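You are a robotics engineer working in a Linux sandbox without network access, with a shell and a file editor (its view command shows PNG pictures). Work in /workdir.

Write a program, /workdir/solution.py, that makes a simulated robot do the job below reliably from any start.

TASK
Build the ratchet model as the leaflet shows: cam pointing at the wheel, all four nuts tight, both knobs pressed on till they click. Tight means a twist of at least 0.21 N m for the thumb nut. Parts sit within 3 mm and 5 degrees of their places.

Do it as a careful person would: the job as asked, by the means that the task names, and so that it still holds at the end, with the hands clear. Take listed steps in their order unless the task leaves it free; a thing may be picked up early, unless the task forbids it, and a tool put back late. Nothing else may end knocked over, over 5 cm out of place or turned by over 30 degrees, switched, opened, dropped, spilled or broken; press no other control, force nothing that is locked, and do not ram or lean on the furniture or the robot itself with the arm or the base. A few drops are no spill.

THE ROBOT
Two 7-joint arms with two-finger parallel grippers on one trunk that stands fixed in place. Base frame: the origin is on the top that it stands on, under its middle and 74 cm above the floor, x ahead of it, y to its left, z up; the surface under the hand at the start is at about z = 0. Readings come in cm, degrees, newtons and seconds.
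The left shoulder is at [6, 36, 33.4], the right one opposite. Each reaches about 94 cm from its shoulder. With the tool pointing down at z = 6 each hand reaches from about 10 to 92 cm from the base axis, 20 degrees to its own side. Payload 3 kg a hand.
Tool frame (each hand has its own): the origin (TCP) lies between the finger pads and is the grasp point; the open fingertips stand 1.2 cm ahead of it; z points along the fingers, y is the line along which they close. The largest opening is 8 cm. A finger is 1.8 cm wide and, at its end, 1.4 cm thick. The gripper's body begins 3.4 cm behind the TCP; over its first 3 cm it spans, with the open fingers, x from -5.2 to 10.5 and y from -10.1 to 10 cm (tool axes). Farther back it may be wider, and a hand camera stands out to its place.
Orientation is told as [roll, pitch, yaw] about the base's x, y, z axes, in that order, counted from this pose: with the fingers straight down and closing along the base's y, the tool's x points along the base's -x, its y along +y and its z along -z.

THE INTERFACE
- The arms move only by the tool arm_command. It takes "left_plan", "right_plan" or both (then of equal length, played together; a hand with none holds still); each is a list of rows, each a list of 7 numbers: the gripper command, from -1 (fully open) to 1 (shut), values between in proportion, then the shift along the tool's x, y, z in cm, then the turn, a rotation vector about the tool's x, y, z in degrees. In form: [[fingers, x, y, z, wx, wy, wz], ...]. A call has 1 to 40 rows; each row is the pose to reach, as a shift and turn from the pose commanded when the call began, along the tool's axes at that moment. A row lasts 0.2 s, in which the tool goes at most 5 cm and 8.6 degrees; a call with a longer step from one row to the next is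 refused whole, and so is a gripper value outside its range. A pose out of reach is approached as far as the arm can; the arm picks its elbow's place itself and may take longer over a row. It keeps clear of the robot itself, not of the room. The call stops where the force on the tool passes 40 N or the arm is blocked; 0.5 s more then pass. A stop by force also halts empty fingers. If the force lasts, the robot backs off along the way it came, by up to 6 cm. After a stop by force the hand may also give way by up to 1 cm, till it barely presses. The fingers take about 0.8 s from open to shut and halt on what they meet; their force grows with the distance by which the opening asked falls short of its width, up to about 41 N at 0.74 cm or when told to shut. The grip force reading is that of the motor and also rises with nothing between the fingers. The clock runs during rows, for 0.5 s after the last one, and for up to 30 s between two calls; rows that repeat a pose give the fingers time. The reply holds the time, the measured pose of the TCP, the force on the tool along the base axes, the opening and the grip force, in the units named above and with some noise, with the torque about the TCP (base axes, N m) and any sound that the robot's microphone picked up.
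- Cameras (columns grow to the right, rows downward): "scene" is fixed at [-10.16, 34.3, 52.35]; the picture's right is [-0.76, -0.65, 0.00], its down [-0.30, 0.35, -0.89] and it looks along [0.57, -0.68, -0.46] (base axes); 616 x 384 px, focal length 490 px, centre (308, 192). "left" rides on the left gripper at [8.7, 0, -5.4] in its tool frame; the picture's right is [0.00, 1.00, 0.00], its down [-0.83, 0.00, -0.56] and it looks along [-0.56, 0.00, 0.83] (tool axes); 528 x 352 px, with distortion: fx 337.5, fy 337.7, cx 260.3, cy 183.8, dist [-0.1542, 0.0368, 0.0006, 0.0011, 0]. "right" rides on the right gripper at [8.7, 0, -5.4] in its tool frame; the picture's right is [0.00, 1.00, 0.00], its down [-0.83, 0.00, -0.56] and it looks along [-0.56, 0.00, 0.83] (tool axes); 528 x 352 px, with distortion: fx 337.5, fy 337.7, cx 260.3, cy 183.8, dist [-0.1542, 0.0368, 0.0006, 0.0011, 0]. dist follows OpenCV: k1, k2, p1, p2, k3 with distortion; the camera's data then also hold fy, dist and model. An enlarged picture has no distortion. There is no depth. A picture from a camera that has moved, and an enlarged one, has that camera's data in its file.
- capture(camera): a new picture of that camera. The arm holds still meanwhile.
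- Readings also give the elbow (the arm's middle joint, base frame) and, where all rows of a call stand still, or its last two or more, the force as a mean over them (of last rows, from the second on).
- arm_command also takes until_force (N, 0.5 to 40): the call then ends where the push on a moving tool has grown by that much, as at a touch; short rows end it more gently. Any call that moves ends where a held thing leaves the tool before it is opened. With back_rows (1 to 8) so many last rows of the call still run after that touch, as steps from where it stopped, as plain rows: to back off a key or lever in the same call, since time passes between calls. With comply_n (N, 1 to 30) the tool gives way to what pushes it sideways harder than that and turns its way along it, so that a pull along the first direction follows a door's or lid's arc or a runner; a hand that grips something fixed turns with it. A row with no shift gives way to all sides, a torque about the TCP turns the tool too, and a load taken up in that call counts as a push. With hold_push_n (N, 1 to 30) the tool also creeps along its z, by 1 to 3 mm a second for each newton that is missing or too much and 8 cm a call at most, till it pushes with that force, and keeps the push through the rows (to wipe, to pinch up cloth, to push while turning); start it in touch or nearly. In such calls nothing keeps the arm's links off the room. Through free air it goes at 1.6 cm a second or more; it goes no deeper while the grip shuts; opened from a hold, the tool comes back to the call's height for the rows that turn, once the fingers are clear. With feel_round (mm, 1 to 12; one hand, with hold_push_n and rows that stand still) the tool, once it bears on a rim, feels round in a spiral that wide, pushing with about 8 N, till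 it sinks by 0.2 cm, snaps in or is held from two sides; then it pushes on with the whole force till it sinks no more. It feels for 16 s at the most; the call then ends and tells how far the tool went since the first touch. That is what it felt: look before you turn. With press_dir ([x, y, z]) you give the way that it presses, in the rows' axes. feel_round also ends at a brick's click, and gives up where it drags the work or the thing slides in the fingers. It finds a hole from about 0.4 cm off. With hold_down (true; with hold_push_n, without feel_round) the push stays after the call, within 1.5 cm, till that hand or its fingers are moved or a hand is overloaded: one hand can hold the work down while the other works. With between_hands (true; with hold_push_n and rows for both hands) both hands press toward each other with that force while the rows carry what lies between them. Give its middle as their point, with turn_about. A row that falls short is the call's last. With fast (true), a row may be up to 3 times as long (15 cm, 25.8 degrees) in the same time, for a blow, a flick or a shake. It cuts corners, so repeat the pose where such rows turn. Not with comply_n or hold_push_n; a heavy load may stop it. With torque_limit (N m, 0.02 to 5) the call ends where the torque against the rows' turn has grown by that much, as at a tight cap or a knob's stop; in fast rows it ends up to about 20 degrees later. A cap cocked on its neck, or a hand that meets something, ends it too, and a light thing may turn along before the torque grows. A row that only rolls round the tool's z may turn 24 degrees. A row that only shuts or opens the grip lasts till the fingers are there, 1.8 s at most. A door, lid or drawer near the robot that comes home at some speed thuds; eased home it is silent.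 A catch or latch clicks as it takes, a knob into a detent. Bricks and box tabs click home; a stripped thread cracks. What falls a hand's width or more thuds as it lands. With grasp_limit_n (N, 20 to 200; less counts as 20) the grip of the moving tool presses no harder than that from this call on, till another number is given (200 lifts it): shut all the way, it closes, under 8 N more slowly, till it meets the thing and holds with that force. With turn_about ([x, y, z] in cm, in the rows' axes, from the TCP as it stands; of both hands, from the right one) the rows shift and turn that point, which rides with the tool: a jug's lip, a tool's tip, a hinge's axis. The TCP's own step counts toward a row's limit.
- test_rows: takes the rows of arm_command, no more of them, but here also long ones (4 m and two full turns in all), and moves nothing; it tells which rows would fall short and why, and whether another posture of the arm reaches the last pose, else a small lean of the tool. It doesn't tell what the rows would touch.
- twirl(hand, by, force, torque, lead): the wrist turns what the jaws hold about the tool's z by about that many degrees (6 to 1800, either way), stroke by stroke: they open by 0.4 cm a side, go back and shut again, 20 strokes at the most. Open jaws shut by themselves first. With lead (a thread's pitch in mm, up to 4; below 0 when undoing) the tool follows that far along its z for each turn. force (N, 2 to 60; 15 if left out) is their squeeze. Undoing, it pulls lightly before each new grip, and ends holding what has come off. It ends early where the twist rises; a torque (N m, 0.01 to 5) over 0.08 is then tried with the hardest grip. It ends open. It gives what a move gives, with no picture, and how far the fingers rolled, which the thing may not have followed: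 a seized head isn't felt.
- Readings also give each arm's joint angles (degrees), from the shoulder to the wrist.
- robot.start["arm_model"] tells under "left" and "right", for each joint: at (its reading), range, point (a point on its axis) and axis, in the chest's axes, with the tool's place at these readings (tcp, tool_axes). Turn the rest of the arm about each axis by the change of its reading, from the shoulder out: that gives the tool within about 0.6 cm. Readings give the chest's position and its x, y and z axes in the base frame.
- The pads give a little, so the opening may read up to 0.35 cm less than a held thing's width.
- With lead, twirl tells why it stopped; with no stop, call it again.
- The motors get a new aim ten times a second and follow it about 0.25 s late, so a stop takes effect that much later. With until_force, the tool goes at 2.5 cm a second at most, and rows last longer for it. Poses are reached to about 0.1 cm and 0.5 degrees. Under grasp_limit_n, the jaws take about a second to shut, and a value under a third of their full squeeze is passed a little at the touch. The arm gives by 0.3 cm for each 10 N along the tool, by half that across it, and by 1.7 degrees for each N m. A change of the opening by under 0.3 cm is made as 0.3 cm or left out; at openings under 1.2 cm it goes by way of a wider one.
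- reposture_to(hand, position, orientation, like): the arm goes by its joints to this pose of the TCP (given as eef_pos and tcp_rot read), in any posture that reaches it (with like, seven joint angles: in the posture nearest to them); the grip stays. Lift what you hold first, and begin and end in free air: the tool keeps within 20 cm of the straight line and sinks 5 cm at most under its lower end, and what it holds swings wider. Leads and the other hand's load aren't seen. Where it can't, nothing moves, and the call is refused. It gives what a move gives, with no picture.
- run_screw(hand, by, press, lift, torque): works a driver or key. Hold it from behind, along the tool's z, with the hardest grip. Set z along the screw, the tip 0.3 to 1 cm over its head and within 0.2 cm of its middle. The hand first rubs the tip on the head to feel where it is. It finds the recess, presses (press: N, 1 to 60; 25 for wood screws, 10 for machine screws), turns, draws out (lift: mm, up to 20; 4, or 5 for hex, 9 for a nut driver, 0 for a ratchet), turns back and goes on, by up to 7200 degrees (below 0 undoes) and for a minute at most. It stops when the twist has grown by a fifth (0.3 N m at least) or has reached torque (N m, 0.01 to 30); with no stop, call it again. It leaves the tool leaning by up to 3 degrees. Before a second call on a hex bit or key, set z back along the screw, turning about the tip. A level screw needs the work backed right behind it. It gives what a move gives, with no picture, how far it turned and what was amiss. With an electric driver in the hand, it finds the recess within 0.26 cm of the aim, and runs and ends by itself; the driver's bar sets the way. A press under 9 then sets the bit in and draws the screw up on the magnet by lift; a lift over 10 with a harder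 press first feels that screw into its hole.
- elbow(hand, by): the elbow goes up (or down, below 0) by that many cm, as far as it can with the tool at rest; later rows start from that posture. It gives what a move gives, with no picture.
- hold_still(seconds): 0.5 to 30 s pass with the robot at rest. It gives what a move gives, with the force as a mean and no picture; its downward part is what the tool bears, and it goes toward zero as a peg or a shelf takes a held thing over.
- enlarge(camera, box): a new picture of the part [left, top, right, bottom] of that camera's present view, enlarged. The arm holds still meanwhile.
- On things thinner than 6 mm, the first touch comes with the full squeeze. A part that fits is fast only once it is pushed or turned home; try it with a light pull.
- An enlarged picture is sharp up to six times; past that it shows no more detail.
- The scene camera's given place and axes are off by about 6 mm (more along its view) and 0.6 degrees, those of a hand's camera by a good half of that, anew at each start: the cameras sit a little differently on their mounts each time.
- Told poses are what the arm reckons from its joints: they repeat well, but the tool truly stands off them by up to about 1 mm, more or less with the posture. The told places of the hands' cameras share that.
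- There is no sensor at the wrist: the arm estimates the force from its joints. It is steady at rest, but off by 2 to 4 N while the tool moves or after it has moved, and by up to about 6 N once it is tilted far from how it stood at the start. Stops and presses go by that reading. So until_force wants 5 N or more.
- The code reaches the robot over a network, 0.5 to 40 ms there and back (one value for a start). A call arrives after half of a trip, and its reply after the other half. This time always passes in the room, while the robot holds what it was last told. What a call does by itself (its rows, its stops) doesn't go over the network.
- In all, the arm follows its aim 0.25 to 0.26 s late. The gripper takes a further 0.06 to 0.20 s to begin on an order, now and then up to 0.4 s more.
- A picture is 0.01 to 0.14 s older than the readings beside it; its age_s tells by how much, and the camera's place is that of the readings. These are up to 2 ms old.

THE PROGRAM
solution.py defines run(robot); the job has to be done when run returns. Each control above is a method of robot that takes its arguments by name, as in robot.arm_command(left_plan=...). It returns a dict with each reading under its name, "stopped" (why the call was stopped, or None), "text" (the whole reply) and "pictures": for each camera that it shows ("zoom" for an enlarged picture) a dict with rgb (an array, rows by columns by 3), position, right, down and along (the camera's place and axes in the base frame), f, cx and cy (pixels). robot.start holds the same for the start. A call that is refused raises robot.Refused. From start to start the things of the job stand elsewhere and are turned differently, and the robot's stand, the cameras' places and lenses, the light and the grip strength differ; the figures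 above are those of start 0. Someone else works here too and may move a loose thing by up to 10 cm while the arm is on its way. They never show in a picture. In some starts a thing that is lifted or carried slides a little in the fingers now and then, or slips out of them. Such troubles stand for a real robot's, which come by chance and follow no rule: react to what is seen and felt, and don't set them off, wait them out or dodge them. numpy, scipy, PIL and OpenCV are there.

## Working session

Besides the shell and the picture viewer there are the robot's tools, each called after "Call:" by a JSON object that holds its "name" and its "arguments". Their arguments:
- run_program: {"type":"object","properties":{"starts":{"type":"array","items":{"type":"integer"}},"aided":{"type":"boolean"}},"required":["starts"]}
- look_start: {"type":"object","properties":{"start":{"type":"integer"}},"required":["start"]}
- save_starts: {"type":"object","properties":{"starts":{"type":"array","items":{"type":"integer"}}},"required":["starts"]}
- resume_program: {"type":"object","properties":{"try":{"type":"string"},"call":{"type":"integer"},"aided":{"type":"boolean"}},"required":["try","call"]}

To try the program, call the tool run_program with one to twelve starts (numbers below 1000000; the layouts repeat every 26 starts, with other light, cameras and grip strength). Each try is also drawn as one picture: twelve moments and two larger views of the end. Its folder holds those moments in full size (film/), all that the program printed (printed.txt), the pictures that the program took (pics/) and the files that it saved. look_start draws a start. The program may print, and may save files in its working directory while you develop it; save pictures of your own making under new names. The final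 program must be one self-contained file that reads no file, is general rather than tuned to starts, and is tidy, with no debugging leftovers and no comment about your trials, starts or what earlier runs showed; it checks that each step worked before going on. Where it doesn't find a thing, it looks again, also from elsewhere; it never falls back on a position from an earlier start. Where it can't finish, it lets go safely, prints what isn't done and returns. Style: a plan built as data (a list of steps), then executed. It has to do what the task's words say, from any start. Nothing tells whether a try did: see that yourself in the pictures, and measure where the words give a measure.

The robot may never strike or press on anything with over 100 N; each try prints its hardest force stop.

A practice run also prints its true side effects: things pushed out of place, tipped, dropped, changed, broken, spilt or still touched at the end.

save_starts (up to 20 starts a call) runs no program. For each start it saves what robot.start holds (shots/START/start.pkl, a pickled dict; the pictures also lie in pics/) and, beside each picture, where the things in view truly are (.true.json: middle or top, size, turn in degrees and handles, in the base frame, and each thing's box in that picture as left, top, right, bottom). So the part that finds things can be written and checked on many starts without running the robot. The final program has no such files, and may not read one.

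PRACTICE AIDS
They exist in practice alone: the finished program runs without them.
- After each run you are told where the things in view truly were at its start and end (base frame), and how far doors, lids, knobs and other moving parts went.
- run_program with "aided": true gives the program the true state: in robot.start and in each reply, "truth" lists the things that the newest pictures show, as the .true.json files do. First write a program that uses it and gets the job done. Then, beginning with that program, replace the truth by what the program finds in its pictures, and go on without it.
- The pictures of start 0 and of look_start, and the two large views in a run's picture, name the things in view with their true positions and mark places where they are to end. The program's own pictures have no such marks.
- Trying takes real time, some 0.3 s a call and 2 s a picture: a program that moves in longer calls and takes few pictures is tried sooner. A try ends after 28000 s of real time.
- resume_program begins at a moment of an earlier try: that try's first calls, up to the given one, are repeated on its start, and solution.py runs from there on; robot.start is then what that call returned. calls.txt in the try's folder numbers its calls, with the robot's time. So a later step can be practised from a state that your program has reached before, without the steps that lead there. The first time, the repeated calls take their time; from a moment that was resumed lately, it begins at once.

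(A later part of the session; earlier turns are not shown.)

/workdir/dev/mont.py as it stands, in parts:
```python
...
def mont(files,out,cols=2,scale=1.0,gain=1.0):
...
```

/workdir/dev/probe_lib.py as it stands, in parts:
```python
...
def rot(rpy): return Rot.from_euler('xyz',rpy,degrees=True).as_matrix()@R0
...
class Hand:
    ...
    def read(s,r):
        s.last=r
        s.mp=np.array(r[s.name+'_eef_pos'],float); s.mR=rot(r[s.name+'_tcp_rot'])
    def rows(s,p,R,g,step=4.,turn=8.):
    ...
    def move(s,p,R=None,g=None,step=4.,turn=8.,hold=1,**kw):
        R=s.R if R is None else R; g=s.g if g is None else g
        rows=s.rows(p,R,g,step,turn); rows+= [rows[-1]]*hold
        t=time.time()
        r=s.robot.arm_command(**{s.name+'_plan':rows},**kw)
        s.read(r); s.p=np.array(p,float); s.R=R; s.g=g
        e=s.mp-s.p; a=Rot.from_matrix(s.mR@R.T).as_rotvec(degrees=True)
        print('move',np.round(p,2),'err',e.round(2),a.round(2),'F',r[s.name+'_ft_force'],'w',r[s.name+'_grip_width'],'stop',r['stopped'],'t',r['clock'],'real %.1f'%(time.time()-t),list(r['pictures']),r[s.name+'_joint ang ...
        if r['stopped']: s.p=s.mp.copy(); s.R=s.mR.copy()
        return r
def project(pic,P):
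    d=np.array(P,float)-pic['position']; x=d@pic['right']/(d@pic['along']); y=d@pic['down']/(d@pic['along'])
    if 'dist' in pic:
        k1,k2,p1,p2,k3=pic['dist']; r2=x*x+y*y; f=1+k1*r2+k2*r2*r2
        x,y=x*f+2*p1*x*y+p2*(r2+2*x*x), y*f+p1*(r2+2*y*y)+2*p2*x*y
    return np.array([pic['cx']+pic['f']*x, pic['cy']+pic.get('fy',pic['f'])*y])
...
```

```bash
cd /workdir; cut -c1-220 runs/007_start7/printed.txt | head -55; ls runs/007_start7
```

```text
move [35 45 45] err [-0.06 -0.04 -0.03] [-0.1 -0.1 -0. ] F [0.4, 0.6, -2.3] w 8.0 stop None t 3.6 real 0.9 [] [14.9, -51.7, -21.5, 141.6, -16.6, 88.1, 1.7]
move [ 22.41 -10.    20.72] err [-0.02  0.03  0.04] [-0.2 -0.1  0. ] F [-0.6, -0.4, 1.5] w 8.0 stop None t 6.7 real 0.8 [] [22.4, -39.7, 42.4, 168.3, 34.8, 49.2, 32.9]
move [ 34.66 -10.    21.93] err [-0.01 -0.05 -0.01] [ 0.17  0.   -0.01] F [-0.8, 1.6, 2.3] w 8.0 stop None t 9.3 real 0.6 [] [4.3, -1.3, 29.3, 136.6, 19.5, 75.1, 23.1]
move [ 24.78 -15.72  20.72] err [-0.03 -0.04  0.05] [ 0.07 -0.07  0.1 ] F [-1.6, 0.4, 0.3] w 8.0 stop None t 12.3 real 0.6 [] [21.4, -45.0, 33.5, 173.9, 30.5, 50.3, -19.3]
move [ 30.5  -18.09  20.72] err [-0.02 -0.04  0.04] [-0.2  0.1  0.1] F [-2.3, 0.8, 0.2] w 8.0 stop None t 15.1 real 0.6 [] [20.4, -34.3, 19.4, 170.4, 15.3, 43.9, -64.7]
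move [30.5  -9.49 22.33] err [ 0.06 -0.    0.14] [ 0.1  -0.09  0.14] F [-2.1, -0.5, 0.9] w 8.0 stop None t 17.3 real 0.4 [] [12.5, -15.6, 41.2, 147.4, -5.5, 63.6, -36.0]
move [ 36.22 -15.72  20.72] err [-0.01  0.02  0.07] [ 0.14 -0.14  0.1 ] F [-0.8, 0.5, -0.2] w 8.0 stop None t 20.3 real 0.7 [] [20.7, -20.9, 14.6, 160.9, 7.7, 39.4, -106.7]
move [ 38.59 -10.    20.72] err [0.01 0.01 0.01] [-0.   0.1  0. ] F [-1.5, -0.4, 1.0] w 8.0 stop None t 23.1 real 0.7 [] [28.0, -10.9, 10.9, 151.6, 3.0, 39.1, -143.7]
move [ 43.63 -10.    17.74] err [-0.05 -0.01 -0.01] [ 0.1   0.1  -0.13] F [-1.0, 0.7, 1.1] w 8.0 stop None t 25.3 real 0.5 [] [25.5, 5.2, 6.5, 135.2, 9.8, 53.4, -154.6]
move [ 30.5  -24.51  16.53] err [0.54 0.52 0.03] [-0.29 -0.2   3.13] F [-0.3, 0.7, 0.4] w 8.0 stop None t 29.4 real 1.2 [] [-42.7, -76.5, 73.0, 173.8, 87.3, 91.6, -131.2]
move [ 22.41 -10.    20.72] err [  8.5  -13.68  -4.03] [ 16.66 -15.46  90.53] F [-0.9, 0.0, 0.2] w 8.0 stop None t 30.6 real 0.3 [] [-43.7, -84.1, 75.2, 173.7, 90.0, 98.8, -128.6]
move [24.78 -4.28 20.72] err [  6.08 -19.29  -3.93] [ 11.24 -23.42 133.05] F [-1.1, 1.0, 1.4] w 8.0 stop None t 31.8 real 0.2 [] [-43.5, -84.8, 75.1, 173.8, 90.0, 99.5, -126.5]
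move [30.5  -1.91 20.72] err [  0.21 -21.52  -3.92] [  2.69 -30.96 175.17] F [-0.4, 0.8, 0.7] w 8.0 stop None t 33.0 real 0.2 [] [-43.3, -85.5, 75.3, 173.7, 90.0, 100.1, -124.0]
move [ 21.29 -10.    22.38] err [19.02 -6.73 -1.5 ] [  2.84 -31.4  175.03] F [-0.6, -1.4, 0.6] w 8.0 stop None t 37.0 real 0.9 [] [-50.4, -55.6, 72.5, 153.9, 77.8, 76.7, -206.8]
move [ 20.   -32.97  18.26] err [22.47 39.16  6.63] [  2.63 -31.09 174.98] F [-0.3, 1.5, 1.0] w 8.0 stop None t 40.9 real 1.3 [] [142.9, -26.4, -96.0, 133.0, -20.3, 31.7, -208.5]
move [ 26.97 -26.    18.26] err [13.27 31.77  5.99] [ 13.65 -19.11 111.06] F [-0.6, -0.3, -1.0] w 8.0 stop stopped in row 5 (right hand): the arm was blocked (upper arm on something outside); the commanded pose is now th
move [ 19.14 -26.    19.56] err [19.64 30.3   4.56] [ -9.17  -3.42 105.14] F [-1.2, -1.5, 0.1] w 8.0 stop stopped in row 3 (right hand): the arm was blocked (forearm on something outside); the commanded pose is now the m
move [38.78  4.3  29.12] err [-0.21  1.29 -4.72] [ 14.87  16.43 -95.07] F [0.3, -1.6, -1.0] w 8.0 stop stopped in row 2 (right hand): the arm was blocked (upper arm on something outside); the commanded pose is now the me
move [ 25.13 -34.5   18.86] err [12.18 39.2   5.07] [ 15.91   8.77 -61.52] F [-1.0, 2.3, 1.8] w 8.0 stop stopped in row 2 (right hand): the arm was blocked (upper arm on something outside); the commanded pose is now the 
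move [ 34.62 -34.5   20.02] err [ 2.55 39.17  3.9 ] [-2.000e-02 -1.728e+01 -6.354e+01] F [-1.5, 1.5, 0.8] w 8.0 stop stopped in row 1 (right hand): the arm was blocked (upper arm on something outside); the commanded pose
move [ 26.98 -43.36  17.21] err [10.02 47.99  6.67] [  10.94   30.83 -118.09] F [-0.9, 2.2, 1.1] w 8.0 stop stopped in row 1 (right hand): the arm was blocked (upper arm on something outside); the commanded pose is now t
move [ 32.1  -41.47  18.86] err [ 4.87 46.08  4.97] [   6.73   22.02 -149.95] F [-0.4, 2.2, 1.0] w 8.0 stop stopped in row 1 (right hand): the arm was blocked (upper arm on something outside); the commanded pose is now t
move [36.97  4.61 28.83] err [ 0.08  1.24 -5.02] [ 13.75  12.88 -90.31] F [-1.7, -0.3, 0.4] w 8.0 stop stopped in row 1 (right hand): the arm was blocked (upper arm on something outside); the commanded pose is now the me
move [ 42.43 -37.2   18.86] err [-5.38 43.38  4.71] [ 14.79   7.63 -59.28] F [0.1, 0.5, -1.5] w 8.0 stop stopped in row 1 (right hand): the arm was blocked (upper arm on something outside); the commanded pose is now the 
move [ 51.92 -37.2   20.02] err [-14.77  43.91   3.45] [ -0.39 -18.4  -60.23] F [0.6, -0.8, -1.1] w 8.0 stop stopped in row 1 (right hand): the arm was blocked (upper arm on something outside); the commanded pose is now 
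move [ 44.28 -46.06  17.21] err [-7.32 53.37  6.01] [   9.56   28.89 -113.58] F [0.2, 0.6, -0.2] w 8.0 stop stopped in row 1 (right hand): the arm was blocked (upper arm on something outside); the commanded pose is now t
move [ 49.4  -44.17  18.86] err [-12.51  52.15   4.23] [   6.02   19.91 -143.32] F [0.1, 1.6, 0.9] w 8.0 stop stopped in row 1 (right hand): the arm was blocked; the commanded pose is now the measured one t 61.5 real 0.8
move [36.89  7.98 28.09] err [-0.02  0.05 -4.77] [ 12.    11.69 -79.98] F [-0.6, 0.5, 0.4] w 8.0 stop None t 62.7 real 0.3 [] [152.1, -98.7, -77.0, 129.4, -90.4, 90.3, -209.0]
move [ 35.23 -20.1   19.66] err [-25.26  27.27  -4.46] [ 12.19  11.72 -78.83] F [2.6, 0.4, 0.9] w 8.0 stop None t 65.1 real 0.6 [] [163.7, -98.2, -89.8, 152.4, -104.2, 85.4, -145.0]
move [ 44.72 -20.1   20.82] err [-34.13  24.2   -6.09] [ -1.34  -4.52 -79.63] F [0.8, 0.3, 0.9] w 8.0 stop None t 66.1 real 0.3 [] [150.3, -95.9, -96.6, 161.6, -113.1, 72.9, -147.0]
move [ 37.08 -28.96  18.01] err [-27.43  33.63  -3.58] [   8.68   39.8  -128.8 ] F [0.3, 2.1, 0.5] w 8.0 stop None t 67.2 real 0.4 [] [155.4, -93.0, -94.7, 159.0, -108.6, 73.7, -150.4]
move [ 42.2  -27.07  19.66] err [-32.55  31.73  -5.23] [ 5.0000e-02  3.0910e+01 -1.6079e+02] F [0.3, 2.1, 0.5] w 8.0 stop None t 68.0 real 0.3 [] [155.3, -93.0, -94.7, 159.0, -108.6, 73.7, -150.4]
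move [ 42.2  -27.07  24.66] err [-32.33  29.97  -5.59] [   0.49   31.06 -160.68] F [-0.3, 1.5, 0.1] w 8.0 stop None t 70.5 real 0.7 [] [151.0, -82.1, -84.4, 161.9, -95.7, 66.8, -90.4]
move [ 29.33 -27.6   18.56] err [-7.54 36.63 -4.29] [   0.19   30.83 -160.45] F [-1.4, 1.9, 0.1] w 8.0 stop None t 72.4 real 0.5 [] [153.4, -80.9, -95.7, 145.1, -98.1, 59.4, -75.7]
move [ 38.82 -27.6   19.72] err [-26.07  33.63  -4.88] [   0.3    30.96 -160.72] F [0.5, -1.4, -1.0] w 8.0 stop None t 74.8 real 0.6 [] [163.7, -98.7, -95.2, 163.1, -136.1, 101.6, -50.6]
move [ 31.18 -36.46  16.91] err [-16.    47.94  -1.49] [-15.39 -47.61 156.95] F [0.3, -1.2, -1.6] w 8.0 stop None t 76.5 real 0.5 [] [163.8, -98.7, -91.2, 148.8, -117.2, 83.9, -92.9]
move [ 36.3  -34.57  18.56] err [-21.36  45.91  -3.17] [  2.11 -32.56 133.45] F [0.7, 0.3, -0.2] w 8.0 stop None t 77.3 real 0.2 [] [163.8, -98.0, -91.3, 149.4, -117.9, 83.8, -93.2]
move [ 36.3  -34.57  23.56] err [-22.    43.91  -3.62] [  2.41 -32.3  133.73] F [-0.2, 1.4, -1.7] w 8.0 stop None t 79.7 real 0.6 [] [160.6, -81.2, -84.2, 151.8, -103.6, 73.0, -29.6]
move [ 40.53 -22.5   18.76] err [-32.93  29.89  -4.04] [ -0.85 -34.19 143.83] F [0.2, 1.1, 0.1] w 8.0 stop None t 83.0 real 1.0 [] [123.6, 2.9, -46.2, 152.5, -86.9, 0.8, 17.8]
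move [ 50.02 -22.5   19.92] err [-42.39  29.89  -5.21] [ 36.44 -45.25 144.3 ] F [0.4, 1.2, 0.2] w 8.0 stop None t 83.9 real 0.2 [] [123.6, 2.9, -46.2, 152.5, -86.7, 0.6, 17.3]
move [ 42.38 -31.36  17.11] err [-24.89  45.18  -4.82] [ 36.35 -44.8  144.37] F [-0.2, 0.6, 1.6] w 8.0 stop None t 87.5 real 0.8 [] [15.4, 48.7, 50.2, 112.0, -165.0, -24.6, 0.0]
move [ 47.5  -29.47  18.76] err [-34.58  42.16  -3.34] [ 36.63 -44.86 144.43] F [1.2, -0.2, -0.1] w 8.0 stop None t 89.5 real 0.5 [] [5.6, 39.4, 62.0, 129.0, -157.0, -7.3, -32.1]
move [ 47.5  -29.47  23.76] err [-33.07  39.12  -4.69] [ 36.73 -44.89 144.36] F [-1.6, 1.6, 0.1] w 8.0 stop None t 92.0 real 0.7 [] [-6.0, 31.4, 64.0, 138.4, -125.4, -13.0, -6.3]
move [36.93 -3.2  19.36] err [-27.52  -2.11 -15.32] [ 35.43 -49.55 151.32] F [0.8, 1.7, 1.2] w 8.0 stop stopped in row 8 (right hand): the arm was blocked (forearm on something outside); the commanded pose is now the mea
move [46.42 -3.2  20.52] err [-35.82  -1.83 -15.6 ] [ 73.02 -53.9  138.61] F [-0.3, 0.8, 1.6] w 8.0 stop stopped in row 3 (right hand): the arm was blocked (forearm on something outside); the commanded pose is now the me
move [ 38.78 -12.06  17.71] err [-24.92   6.35 -11.08] [ 27.47 -18.23  78.66] F [-0.3, 0.6, 0.9] w 8.0 stop stopped in row 3 (right hand): the arm was blocked (forearm on something outside); the commanded pose is now the
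move [ 43.9  -10.17  19.36] err [-29.93   4.45 -12.52] [39.7  -5.04 50.2 ] F [-0.9, 0.1, 0.8] w 8.0 stop stopped in row 2 (right hand): the arm was blocked; the commanded pose is now the measured one t 99.6 real 0.3 [] [
move [13.97 -5.72 11.84] err [-0.12  0.08 -4.89] [ 35.81 -27.14 106.77] F [-1.3, 0.0, 0.7] w 8.0 stop stopped in row 2 (right hand): the arm was blocked (forearm on something outside); the commanded pose is now the measu
move [10.63 -3.6  18.86] err [  3.11  -1.96 -11.77] [ 30.44 -39.   133.8 ] F [-0.8, 0.3, 1.0] w 8.0 stop stopped in row 2 (right hand): the arm was blocked (forearm on something outside); the commanded pose is now the me
move [20.12 -3.6  20.02] err [-3.07 -1.01 -6.37] [ 31.6  -25.22  60.32] F [-0.9, 0.9, -0.7] w 8.0 stop None t 105.7 real 1.2 [] [109.5, 13.7, -59.0, 147.5, -127.0, -32.6, 118.3]
move [ 12.48 -12.46  17.21] err [ 5.55  6.34 -5.68] [ 9.26  4.3  20.2 ] F [0.7, 0.0, -0.5] w 8.0 stop stopped in row 3 (right hand): the arm was blocked (arm near the robot's body); the commanded pose is now the measured
move [ 17.6  -10.57  18.86] err [ 0.18  1.48 -2.51] [ 6.46  1.9  -3.39] F [-0.8, 0.7, 0.1] w 8.0 stop None t 109.2 real 0.5 [] [150.2, 12.2, -97.0, 149.2, -146.7, -32.7, 118.7]
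move [ 17.6  -10.57  23.86] err [ 0.2   1.47 -7.51] [ 6.52 -1.57 54.95] F [-0.6, 1.2, 0.4] w 8.0 stop None t 110.1 real 0.2 [] [150.6, 12.8, -97.5, 149.4, -146.0, -32.7, 119.4]
move [11.93  9.6  20.26] err [  4.55 -18.33  -4.15] [ 6.81 -3.9  83.11] F [-0.5, -0.1, 1.2] w 8.0 stop None t 110.9 real 0.3 [] [154.0, 14.2, -99.2, 150.7, -142.7, -32.5, 119.8]
move [21.42  9.6  21.42] err [ -4.87 -18.24  -5.43] [ 27.69 -27.58  79.83] F [-0.3, -0.6, 1.2] w 8.0 stop None t 111.8 real 0.2 [] [153.0, 14.1, -98.2, 150.5, -142.6, -32.3, 119.8]
calls.txt
film
film.png
log.pkl
pics
printed.txt
solution.py
```

View /workdir/runs/007_start7/film.png

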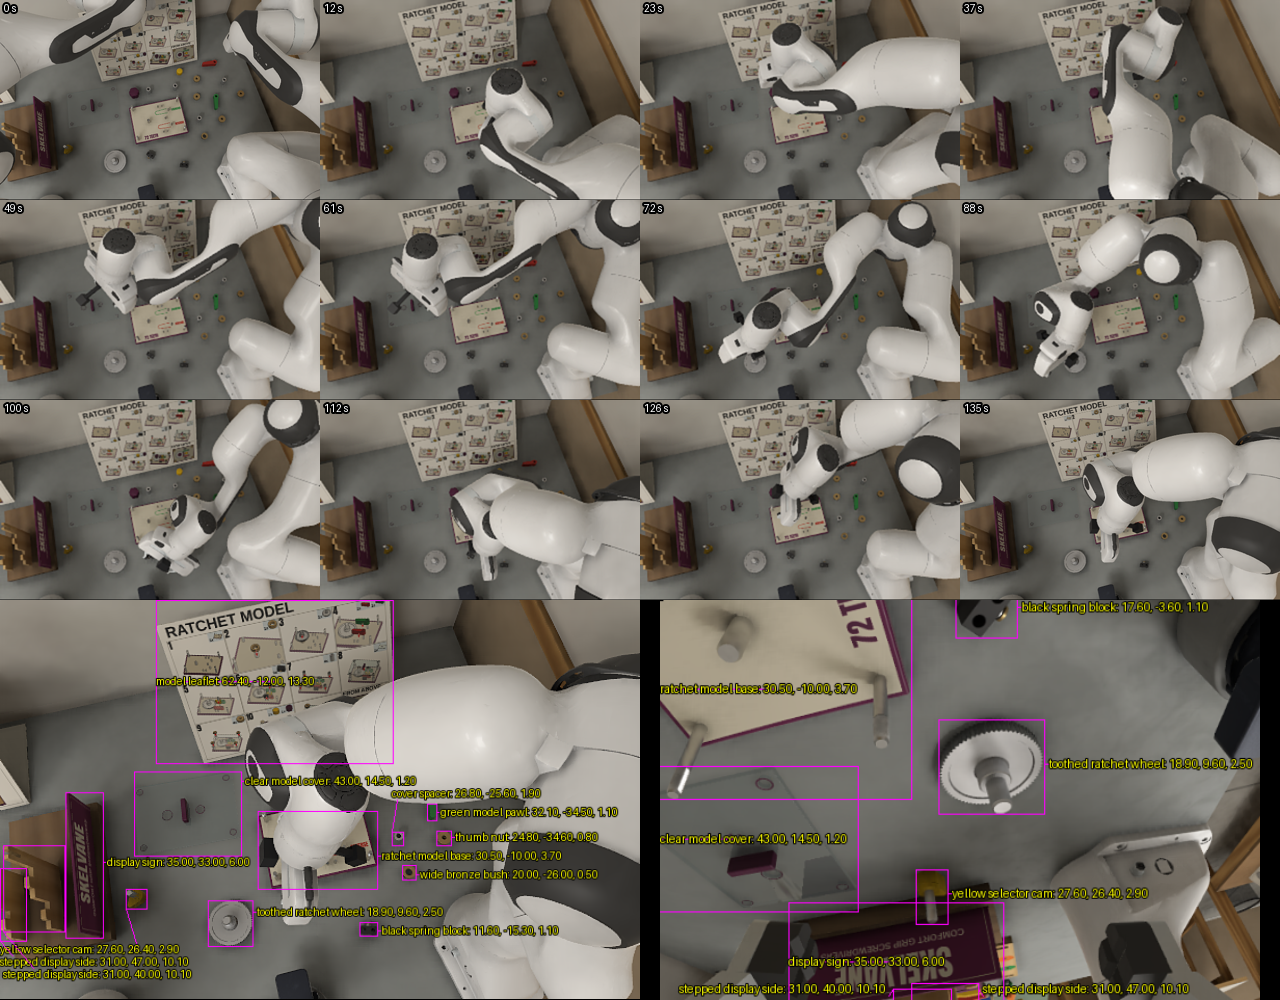

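```bash
cd /workdir; cat > dev/t_fk.py <<'E'
import pickle,numpy as np
np.set_printoptions(precision=3,suppress=True)
DH=[(0,33.3,0),(0,0,-90),(0,31.6,90),(8.25,0,90),(-8.25,38.4,-90),(0,0,90),(8.8,0,90)]
def fk(q):
    T=np.eye(4); out=[]
    for (a,d,al),t in zip(DH,np.radians(q)):
        al=np.radians(al); ca,sa,c,s=np.cos(al),np.sin(al),np.cos(t),np.sin(t)
        T=T@np.array([[c,-s,0,a],[s*ca,c*ca,-sa,-sa*d],[s*sa,c*sa,ca,ca*d],[0,0,0,1]]); out.append(T)
    return out
for s in (0,1,7):
  d=pickle.load(open(f'shots/{s}/start.pkl','rb'))
  for h,sg,off,b in (('right',[1,1,1,-1,1,-1,1],[0,0,0,0,0,180,45],[6,-36,0.1]),('left',[-1,1,-1,-1,-1,-1,-1],[0,0,0,0,0,180,-45],[6,36,0.1])):
    m=d['arm_model'][h]; q=np.array(m['at'])*sg+off
    F=fk(q)
    print(h,q,[round(float(F[i][:3,2]@m['axis'][i]),3) for i in range(7)])
    T=F[6]; tcp=np.array(m['tcp'])+[0,0,33.4]-b
    print('  tcp in link7',T[:3,:3].T@(tcp-T[:3,3]),'axes',(T[:3,:3].T@np.array(m['tool_axes']).T).ravel())
E
python3 dev/t_fk.py; python3 -c "
import pickle
L=pickle.load(open('/workdir/runs/007_start7/log.pkl','rb'))
seen={}
for e in L:
    for t in e.get('truth') or []: seen[(t['name'],tuple(t['centre']))]=t
for t in seen.values(): print(t)
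print(L[0]['text'])
"
```

```text
right [ -93.33  -44.29    4.25 -160.38    3.32  116.15  -46.73] [1.0, 1.0, 1.0, -1.0, 1.0, -1.0, 1.0]
  tcp in link7 [ 0.006 -0.003 20.7  ] axes [-0.707 -0.707 -0.     0.707 -0.707 -0.    -0.    -0.     1.   ]
left [-32.16  23.26  -4.63 -97.5    2.14 120.76 -82.58] [-1.0, 1.0, -1.0, -1.0, -1.0, -1.0, -1.0]
  tcp in link7 [ 0.003 -0.001 20.698] axes [-0.707  0.707  0.    -0.707 -0.707  0.     0.    -0.     1.   ]
right [ -22.92  -26.04   -0.3  -144.6    -0.12  118.57   21.83] [1.0, 1.0, 1.0, -1.0, 1.0, -1.0, 1.0]
  tcp in link7 [ 0.004  0.004 20.703] axes [-0.707 -0.707 -0.     0.707 -0.707 -0.    -0.    -0.     1.   ]
left [ -35.85   16.57   -4.49 -108.94    1.64  125.51  -86.06] [-1.0, 1.0, -1.0, -1.0, -1.0, -1.0, -1.0]
  tcp in link7 [-0.002  0.008 20.696] axes [-0.707  0.707 -0.    -0.707 -0.707  0.    -0.     0.     1.   ]
right [ -12.27  -40.18    1.66 -159.09    0.97  118.81   33.32] [1.0, 1.0, 1.0, -1.0, 1.0, -1.0, 1.0]
  tcp in link7 [-0.001  0.005 20.7  ] axes [-0.707 -0.707  0.     0.707 -0.707 -0.     0.    -0.     1.   ]
left [-36.93  16.92  -3.94 -94.6    1.23 111.5  -86.14] [-1.0, 1.0, -1.0, -1.0, -1.0, -1.0, -1.0]
  tcp in link7 [-0.    -0.006 20.696] axes [-0.707  0.707 -0.    -0.707 -0.707 -0.    -0.    -0.     1.   ]
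{'name': 'ratchet model base', 'centre': [30.5, -10.0, 3.7], 'size': [21.0, 15.0, 7.3], 'yaw': -91.0, 'tilt': 0, 'foot_top_z': [0.0, 7.3]}
{'name': 'wide bronze bush', 'centre': [20.0, -26.0, 0.5], 'size': [2.6, 2.6, 1.0], 'yaw': 1.0, 'tilt': 0, 'foot_top_z': [0.0, 1.0]}
{'name': 'toothed ratchet wheel', 'centre': [18.9, 9.6, 2.5], 'size': [8.4, 8.4, 5.0], 'yaw': -116.0, 'tilt': 0, 'foot_top_z': [0.0, 5.0]}
{'name': 'green model pawl', 'centre': [32.1, -34.5, 1.1], 'size': [6.4, 2.0, 2.2], 'yaw': -17.0, 'tilt': 0, 'foot_top_z': [0.0, 2.2]}
{'name': 'red model pawl', 'centre': [49.4, -37.2, 1.1], 'size': [6.4, 2.0, 2.2], 'yaw': -95.0, 'tilt': 0, 'foot_top_z': [0.0, 2.2]}
{'name': 'yellow selector cam', 'centre': [27.6, 26.4, 2.9], 'size': [3.7, 2.6, 5.8], 'yaw': -44.0, 'tilt': 0, 'foot_top_z': [0.0, 5.8]}
{'name': 'black spring block', 'centre': [17.6, -3.6, 1.1], 'size': [3.0, 2.2, 2.2], 'yaw': -136.0, 'tilt': 0, 'foot_top_z': [0.0, 2.2]}
{'name': 'black spring block', 'centre': [11.6, -15.3, 1.1], 'size': [3.0, 2.2, 2.2], 'yaw': 71.0, 'tilt': 0, 'foot_top_z': [0.0, 2.2]}
{'name': 'cover spacer', 'centre': [39.8, -40.1, 1.9], 'size': [1.8, 1.8, 3.8], 'yaw': -46.0, 'tilt': 0, 'foot_top_z': [0.0, 3.8]}
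{'name': 'cover spacer', 'centre': [42.2, -20.1, 1.9], 'size': [1.8, 1.8, 3.8], 'yaw': -131.0, 'tilt': 0, 'foot_top_z': [0.0, 3.8]}
{'name': 'cover spacer', 'centre': [43.3, -9.1, 1.9], 'size': [1.8, 1.8, 3.8], 'yaw': -157.0, 'tilt': 0, 'foot_top_z': [0.0, 3.8]}
{'name': 'cover spacer', 'centre': [26.8, -25.6, 1.9], 'size': [1.8, 1.8, 3.8], 'yaw': -16.0, 'tilt': 0, 'foot_top_z': [0.0, 3.8]}
{'name': 'clear model cover', 'centre': [43.0, 14.5, 1.2], 'size': [20.6, 14.6, 2.3], 'yaw': -94.0, 'tilt': 0, 'foot_top_z': [0.0, 2.3]}
{'name': 'thumb nut', 'centre': [43.9, -30.0, 0.8], 'size': [2.8, 2.8, 1.5], 'yaw': -27.0, 'tilt': 0, 'foot_top_z': [0.0, 1.5]}
{'name': 'thumb nut', 'centre': [24.8, -34.6, 0.8], 'size': [2.8, 2.8, 1.5], 'yaw': -146.0, 'tilt': 0, 'foot_top_z': [0.0, 1.5]}
{'name': 'thumb nut', 'centre': [36.3, -27.6, 0.8], 'size': [2.8, 2.8, 1.5], 'yaw': 66.0, 'tilt': 0, 'foot_top_z': [0.0, 1.5]}
taken
```

```bash
cd /workdir; cat > dev/kin.py <<'E'
import numpy as np
LINKS = [(0, 33.3, 0), (0, 0, -90), (0, 31.6, 90), (8.25, 0, 90), (-8.25, 38.4, -90), (0, 0, 90), (8.8, 0, 90)]
LOW = np.array([-164., -99., -164., -174., -164., 1., -164.])
HIGH = np.array([164., 99., 164., -6., 164., 213., 164.])
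def link_step(i, angle):
    a, d, twist = LINKS[i]
    ca, sa = round(np.cos(np.radians(twist))), round(np.sin(np.radians(twist)))
    c, s = np.cos(np.radians(angle)), np.sin(np.radians(angle))
    T = np.zeros(np.shape(angle) + (4, 4))
    T[..., 0, 0], T[..., 0, 1], T[..., 0, 3] = c, -s, a
    T[..., 1, 0], T[..., 1, 1], T[..., 1, 2], T[..., 1, 3] = s * ca, c * ca, -sa, -sa * d
    T[..., 2, 0], T[..., 2, 1], T[..., 2, 2], T[..., 2, 3] = s * sa, c * sa, ca, ca * d
    T[..., 3, 3] = 1
    return T
def pose(p,R):
    T=np.eye(4); T[:3,:3]=R; T[:3,3]=p; return T
def rz(a):
    c,s=np.cos(np.radians(a)),np.sin(np.radians(a)); return np.array([[c,-s,0],[s,c,0],[0,0,1.]])
class Kin:
    def __init__(s,name):
        r=name=='right'
        s.sign=np.array([1,1,1,-1,1,-1,1] if r else [-1,1,-1,-1,-1,-1,-1],float)
        s.off=np.array([0,0,0,0,0,180,45 if r else -45],float)
        s.foot=pose([6,-36 if r else 36,0.1],np.eye(3))
        s.tool=pose([0,0,20.7],rz(-135 if r else 135))
    def inner(s,q): return np.array(q)*s.sign+s.off
    def outer(s,q): return (q-s.off)*s.sign
    def frames(s,q):
        q=np.asarray(q,float); T=np.broadcast_to(s.foot,q.shape[:-1]+(4,4)); out=[T]
        for i in range(7):
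            T=T@link_step(i,q[...,i]); out.append(T)
        out.append(T@s.tool)
        return np.stack(out,-3)
    def ik(s,T,q7=np.arange(-162,163,3.)):
        T7=np.linalg.inv(s.foot)@T@np.linalg.inv(s.tool)
        T6=T7@np.linalg.inv(link_step(6,q7))
        S=(np.linalg.inv(T6)@[0,0,33.3,1])[:,:3]
        l1,l2=np.hypot(8.25,31.6),np.hypot(8.25,38.4)
        with np.errstate(invalid='ignore'):
            q4=np.degrees(np.arccos((l1*l1+l2*l2-(S*S).sum(1))/(2*l1*l2))-np.pi-np.arctan(8.25/31.6)-np.arctan(8.25/38.4))
            c,sn=np.cos(np.radians(q4)),np.sin(np.radians(q4))
            vx,vy=-8.25*c-31.6*sn+8.25, 8.25*sn-31.6*c-38.4
            spread=np.arccos(vy/np.hypot(S[:,0],S[:,1]))
        out=[]
        for b in (1,-1):
            q6=np.arctan2(S[:,0],S[:,1])+b*spread
            ux=np.cos(q6)*S[:,0]-np.sin(q6)*S[:,1]
            q5=np.degrees(np.arctan2(S[:,2]/vx,ux/vx)); q6=(np.degrees(q6)+70)%360-70
            M=(link_step(3,q4)@link_step(4,q5)@link_step(5,q6))[:,:3,:3]
            R=T6[:,:3,:3]@M.transpose(0,2,1)
            for k in (1,-1):
                q1=np.degrees(np.arctan2(k*R[:,1,2],k*R[:,0,2])); q3=np.degrees(np.arctan2(k*R[:,2,1],-k*R[:,2,0]))
                q2=k*np.degrees(np.arccos(np.clip(R[:,2,2],-1,1)))
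                out.append(np.stack([q1,q2,q3,q4,q5,q6,q7],1))
        q=np.vstack(out)
        return q[((q>=LOW)&(q<=HIGH)).all(1)]
def chain(link,a,b,r,n): return [(link,*(np.array(a)+(np.array(b,float)-a)*t),r) for t in np.linspace(0,1,n)]
BALLS=np.array(chain(0,(-9,0,6),(-1,0,6),8,3)+chain(1,(0,0,-19),(0,-2,-6),6.2,4)+chain(2,(0,0,-6),(0,0,6),6.2,3)
 +chain(2,(0,-7,3),(0,-19,0),6.2,3)+chain(3,(0,0,-10),(4,2,-4),6,3)+chain(4,(0,0,-5.5),(0,0,5.5),5.7,3)+chain(4,(-4,4,3),(-8.25,10,0),6,2)
 +chain(5,(0,0,-24),(0,3,-19),6,2)+chain(5,(0,7,-15),(0,9,-5),3.6,4)+chain(5,(0,7.5,0),(0,0,0),5.2,3)+chain(6,(8.8,3,0),(8.8,-1,0),5.2,2)
 +chain(7,(0,0,6),(0,0,8),4.6,2)+[(7,4.5,4.5,8.3,3)]+chain(8,(0,-7.5,-6.5),(0,7.5,-6.5),3.4,6)+[(8,8.7,0,-5.8,2.4),(8,5,0,-8.5,2)])
def balls(F):
    L=BALLS[:,0].astype(int)
    return np.einsum('...bij,bj->...bi',F[...,L,:3,:3],BALLS[:,1:4])+F[...,L,:3,3]
E
cat > dev/t_kin.py <<'E'
import sys;sys.path.insert(0,'dev')
import pickle,cv2,time
from kin import *; from probe_lib import project,rot; from mont import mont
ims=[]
for s in (1,2,6,21):
    d=pickle.load(open(f'shots/{s}/start.pkl','rb')); pic=d['pictures']['scene']; im=pic['rgb'][:,:,::-1].copy()
    for h in ('right','left'):
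        K=Kin(h); q=K.inner(d['arm_model'][h]['at']); F=K.frames(q)
        print(np.round(F[8,:3,3]-d[h+'_eef_pos'],2),abs(F[8,:3,:3]-rot(d[h+'_tcp_rot'])).max().round(4))
        t=time.time();Q=K.ik(F[8]); print(len(Q),abs(K.frames(Q)[:,8]-F[8]).max(),abs(Q-q).max(1).min(),time.time()-t)
        for c,r in zip(balls(F),BALLS[:,4]):
            z=(c-pic['position'])@pic['along']
            if z>5: cv2.circle(im,tuple(project(pic,c).astype(int).tolist()),int(pic['f']*r/z),(0,0,255),1)
    ims.append(im)
mont(ims,'v/a.png',2,1.2)
ims=[]
for s in (0,2,7,18,19,22):
    d=pickle.load(open(f'shots/{s}/start.pkl','rb')); pic=d['pictures']['scene']
    X,Y=np.meshgrid(np.arange(90,-20,-.3),np.arange(80,-105,-.3),indexing='ij'); P=np.stack([X,Y,0*X],-1)-pic['position']
    z=P@pic['along']; u=pic['cx']+pic['f']*(P@pic['right'])/z; v=pic['cy']+pic['f']*(P@pic['down'])/z
    im=cv2.remap(pic['rgb'][:,:,::-1],u.astype('f4'),v.astype('f4'),1)
    for x in range(-20,91,20): cv2.line(im,(0,int((90-x)/.3)),(700,int((90-x)/.3)),(0,255,255)); cv2.putText(im,str(x),(0,int((90-x)/.3)),0,.4,(0,255,255))
    for y in range(-100,81,20): cv2.line(im,(int((80-y)/.3),0),(int((80-y)/.3),400),(0,255,255)); cv2.putText(im,str(y),(int((80-y)/.3),360),0,.4,(0,255,255))
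    ims.append(im)
mont(ims,'v/b.png',2,1.1)
E
python3 dev/t_kin.py
```

```text
[-0.03 -0.    0.  ] 1.0017
70 4.263256414560601e-14 2.146223758328464 0.0011827945709228516
[-0.   -0.03 -0.01] 1.0
49 6.750155989720952e-14 4.027709885286066 0.0007357597351074219
[-0.02 -0.02  0.01] 1.0
66 3.552713678800501e-14 2.0842399672732483 0.0008172988891601562
[ 0.   -0.03 -0.01] 1.0005
40 5.684341886080802e-14 1.2477765568528296 0.0006856918334960938
[-0.03 -0.03  0.02] 1.0017
70 4.973799150320701e-14 3.389232467681648 0.0007922649383544922
[-0.02 -0.    0.01] 1.0
35 5.684341886080802e-14 3.6397978572101377 0.0006618499755859375
[0.02 0.02 0.02] 1.0017
65 3.197442310920451e-14 1.388504211176624 0.0008068084716796875
[ 0.02  0.   -0.01] 1.0002
41 4.973799150320701e-14 4.553637315658589 0.0006699562072753906
```

View /workdir/v/a.png

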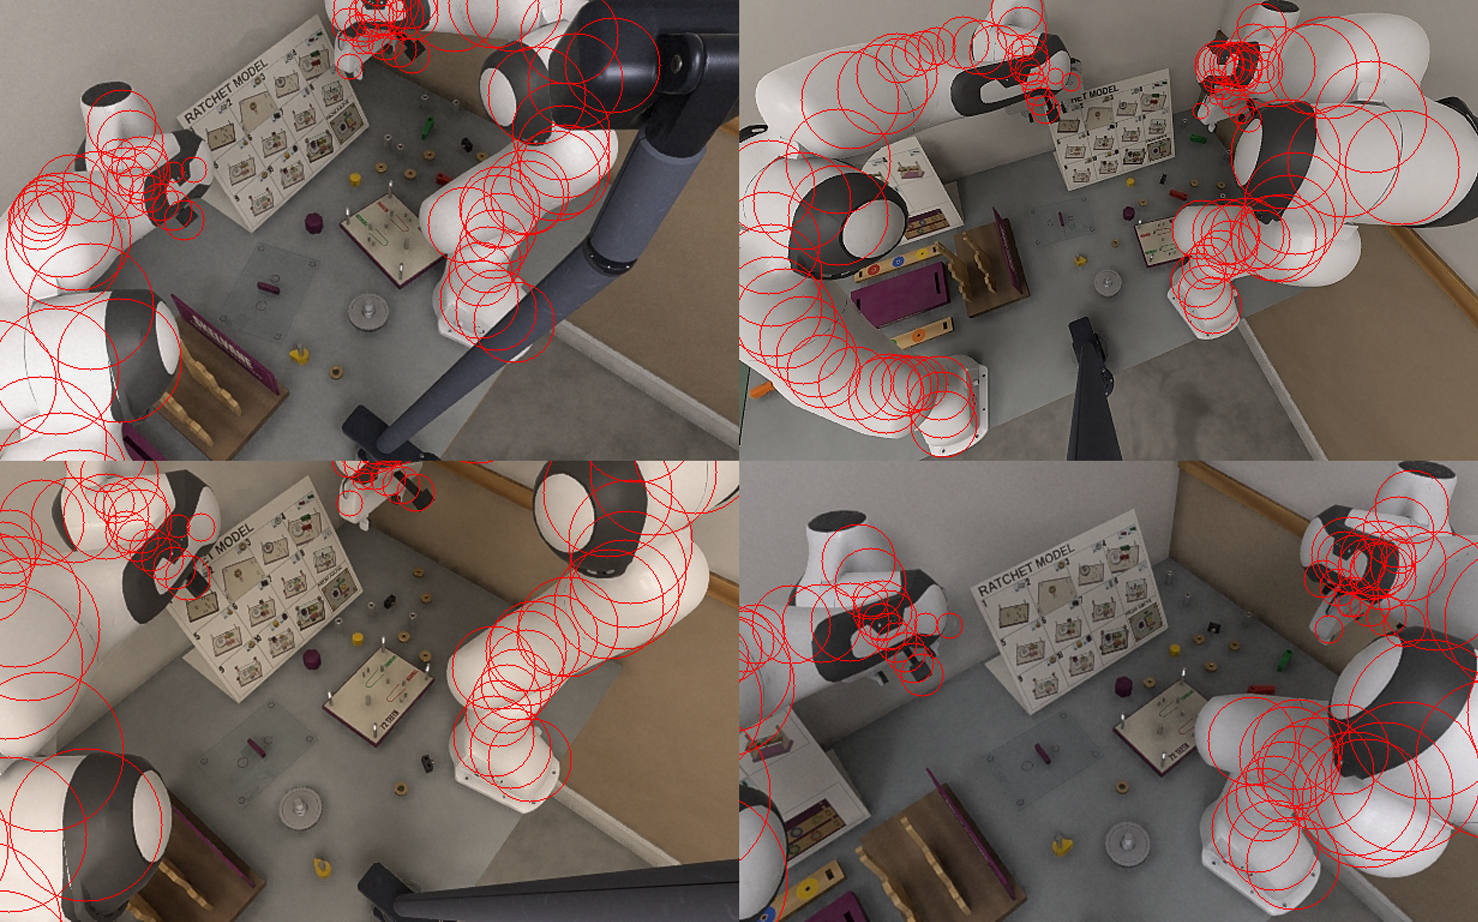

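View /workdir/v/b.png

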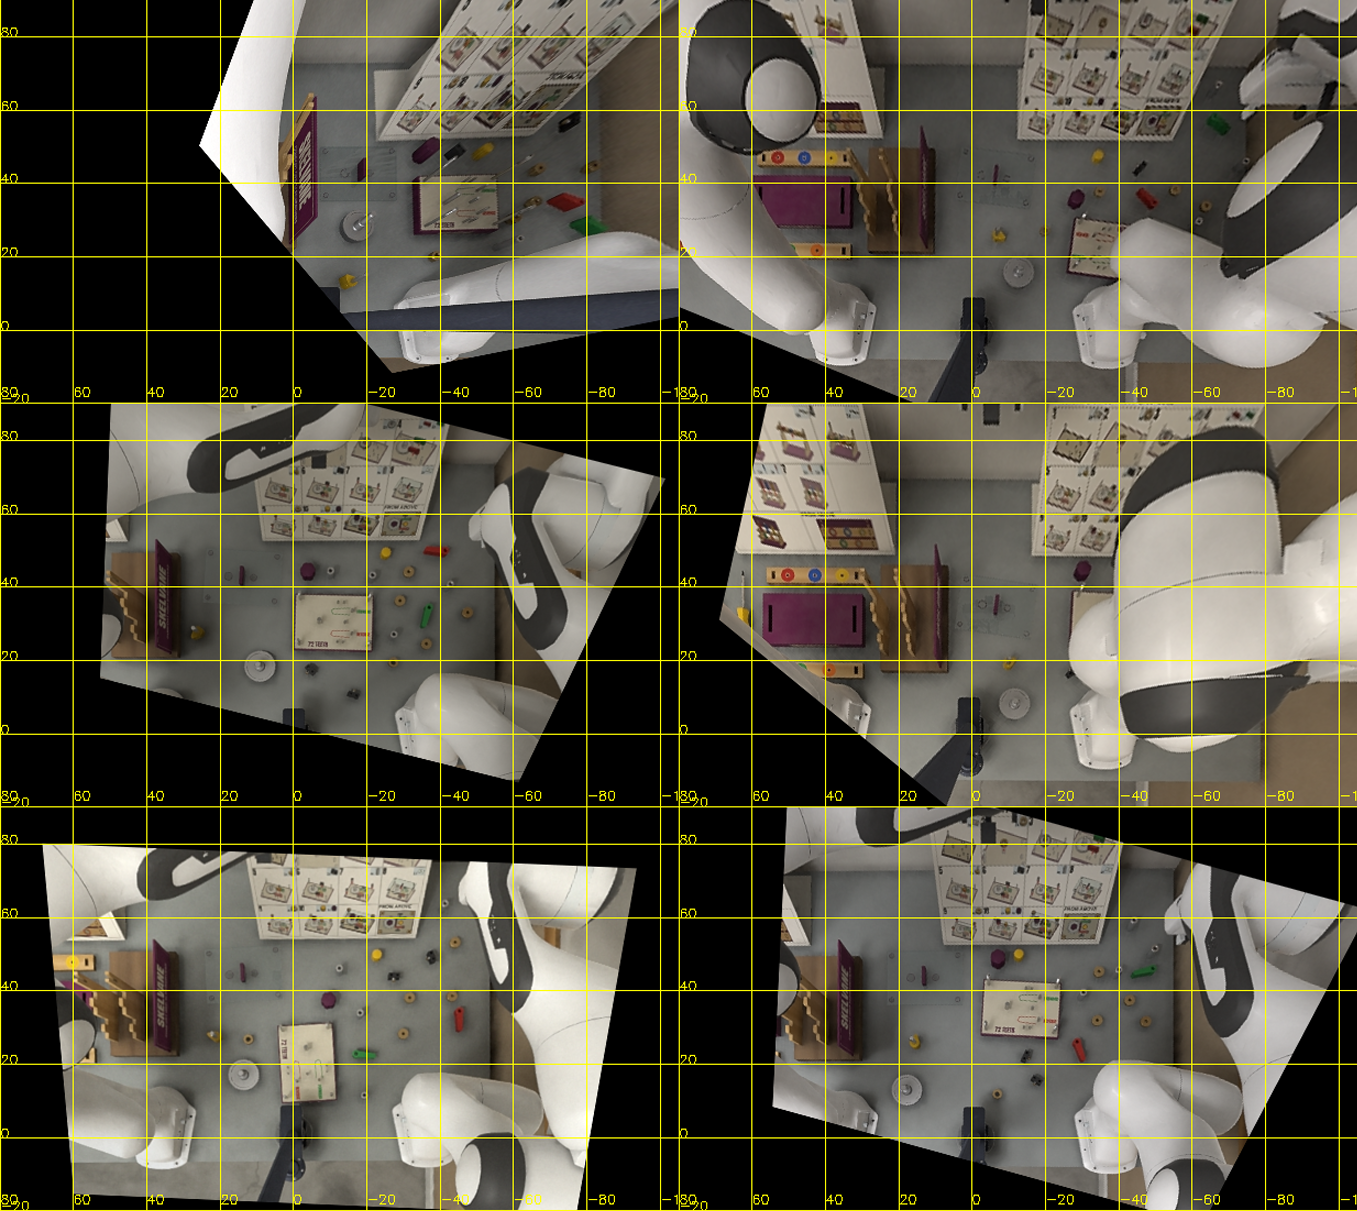

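```bash
cd /workdir; sed -i 's/rz(-135 if r else 135)/rz(135 if r else -135)/' dev/kin.py; python3 dev/t_kin.py | head -3; python3 -c "
import cv2,pickle,numpy as np
ims=[cv2.resize(pickle.load(open(f'shots/{s}/start.pkl','rb'))['pictures']['scene']['rgb'][:,:,::-1],None,fx=1.2,fy=1.2) for s in (2,9,6,21)]
cv2.imwrite('v/a.png',np.vstack([np.hstack(ims[:2]),np.hstack(ims[2:])]))"
```

```text
[-0.03 -0.    0.  ] 0.0011
70 4.263256414560601e-14 2.1462237583284924 0.0011968612670898438
[-0.   -0.03 -0.01] 0.0008
```

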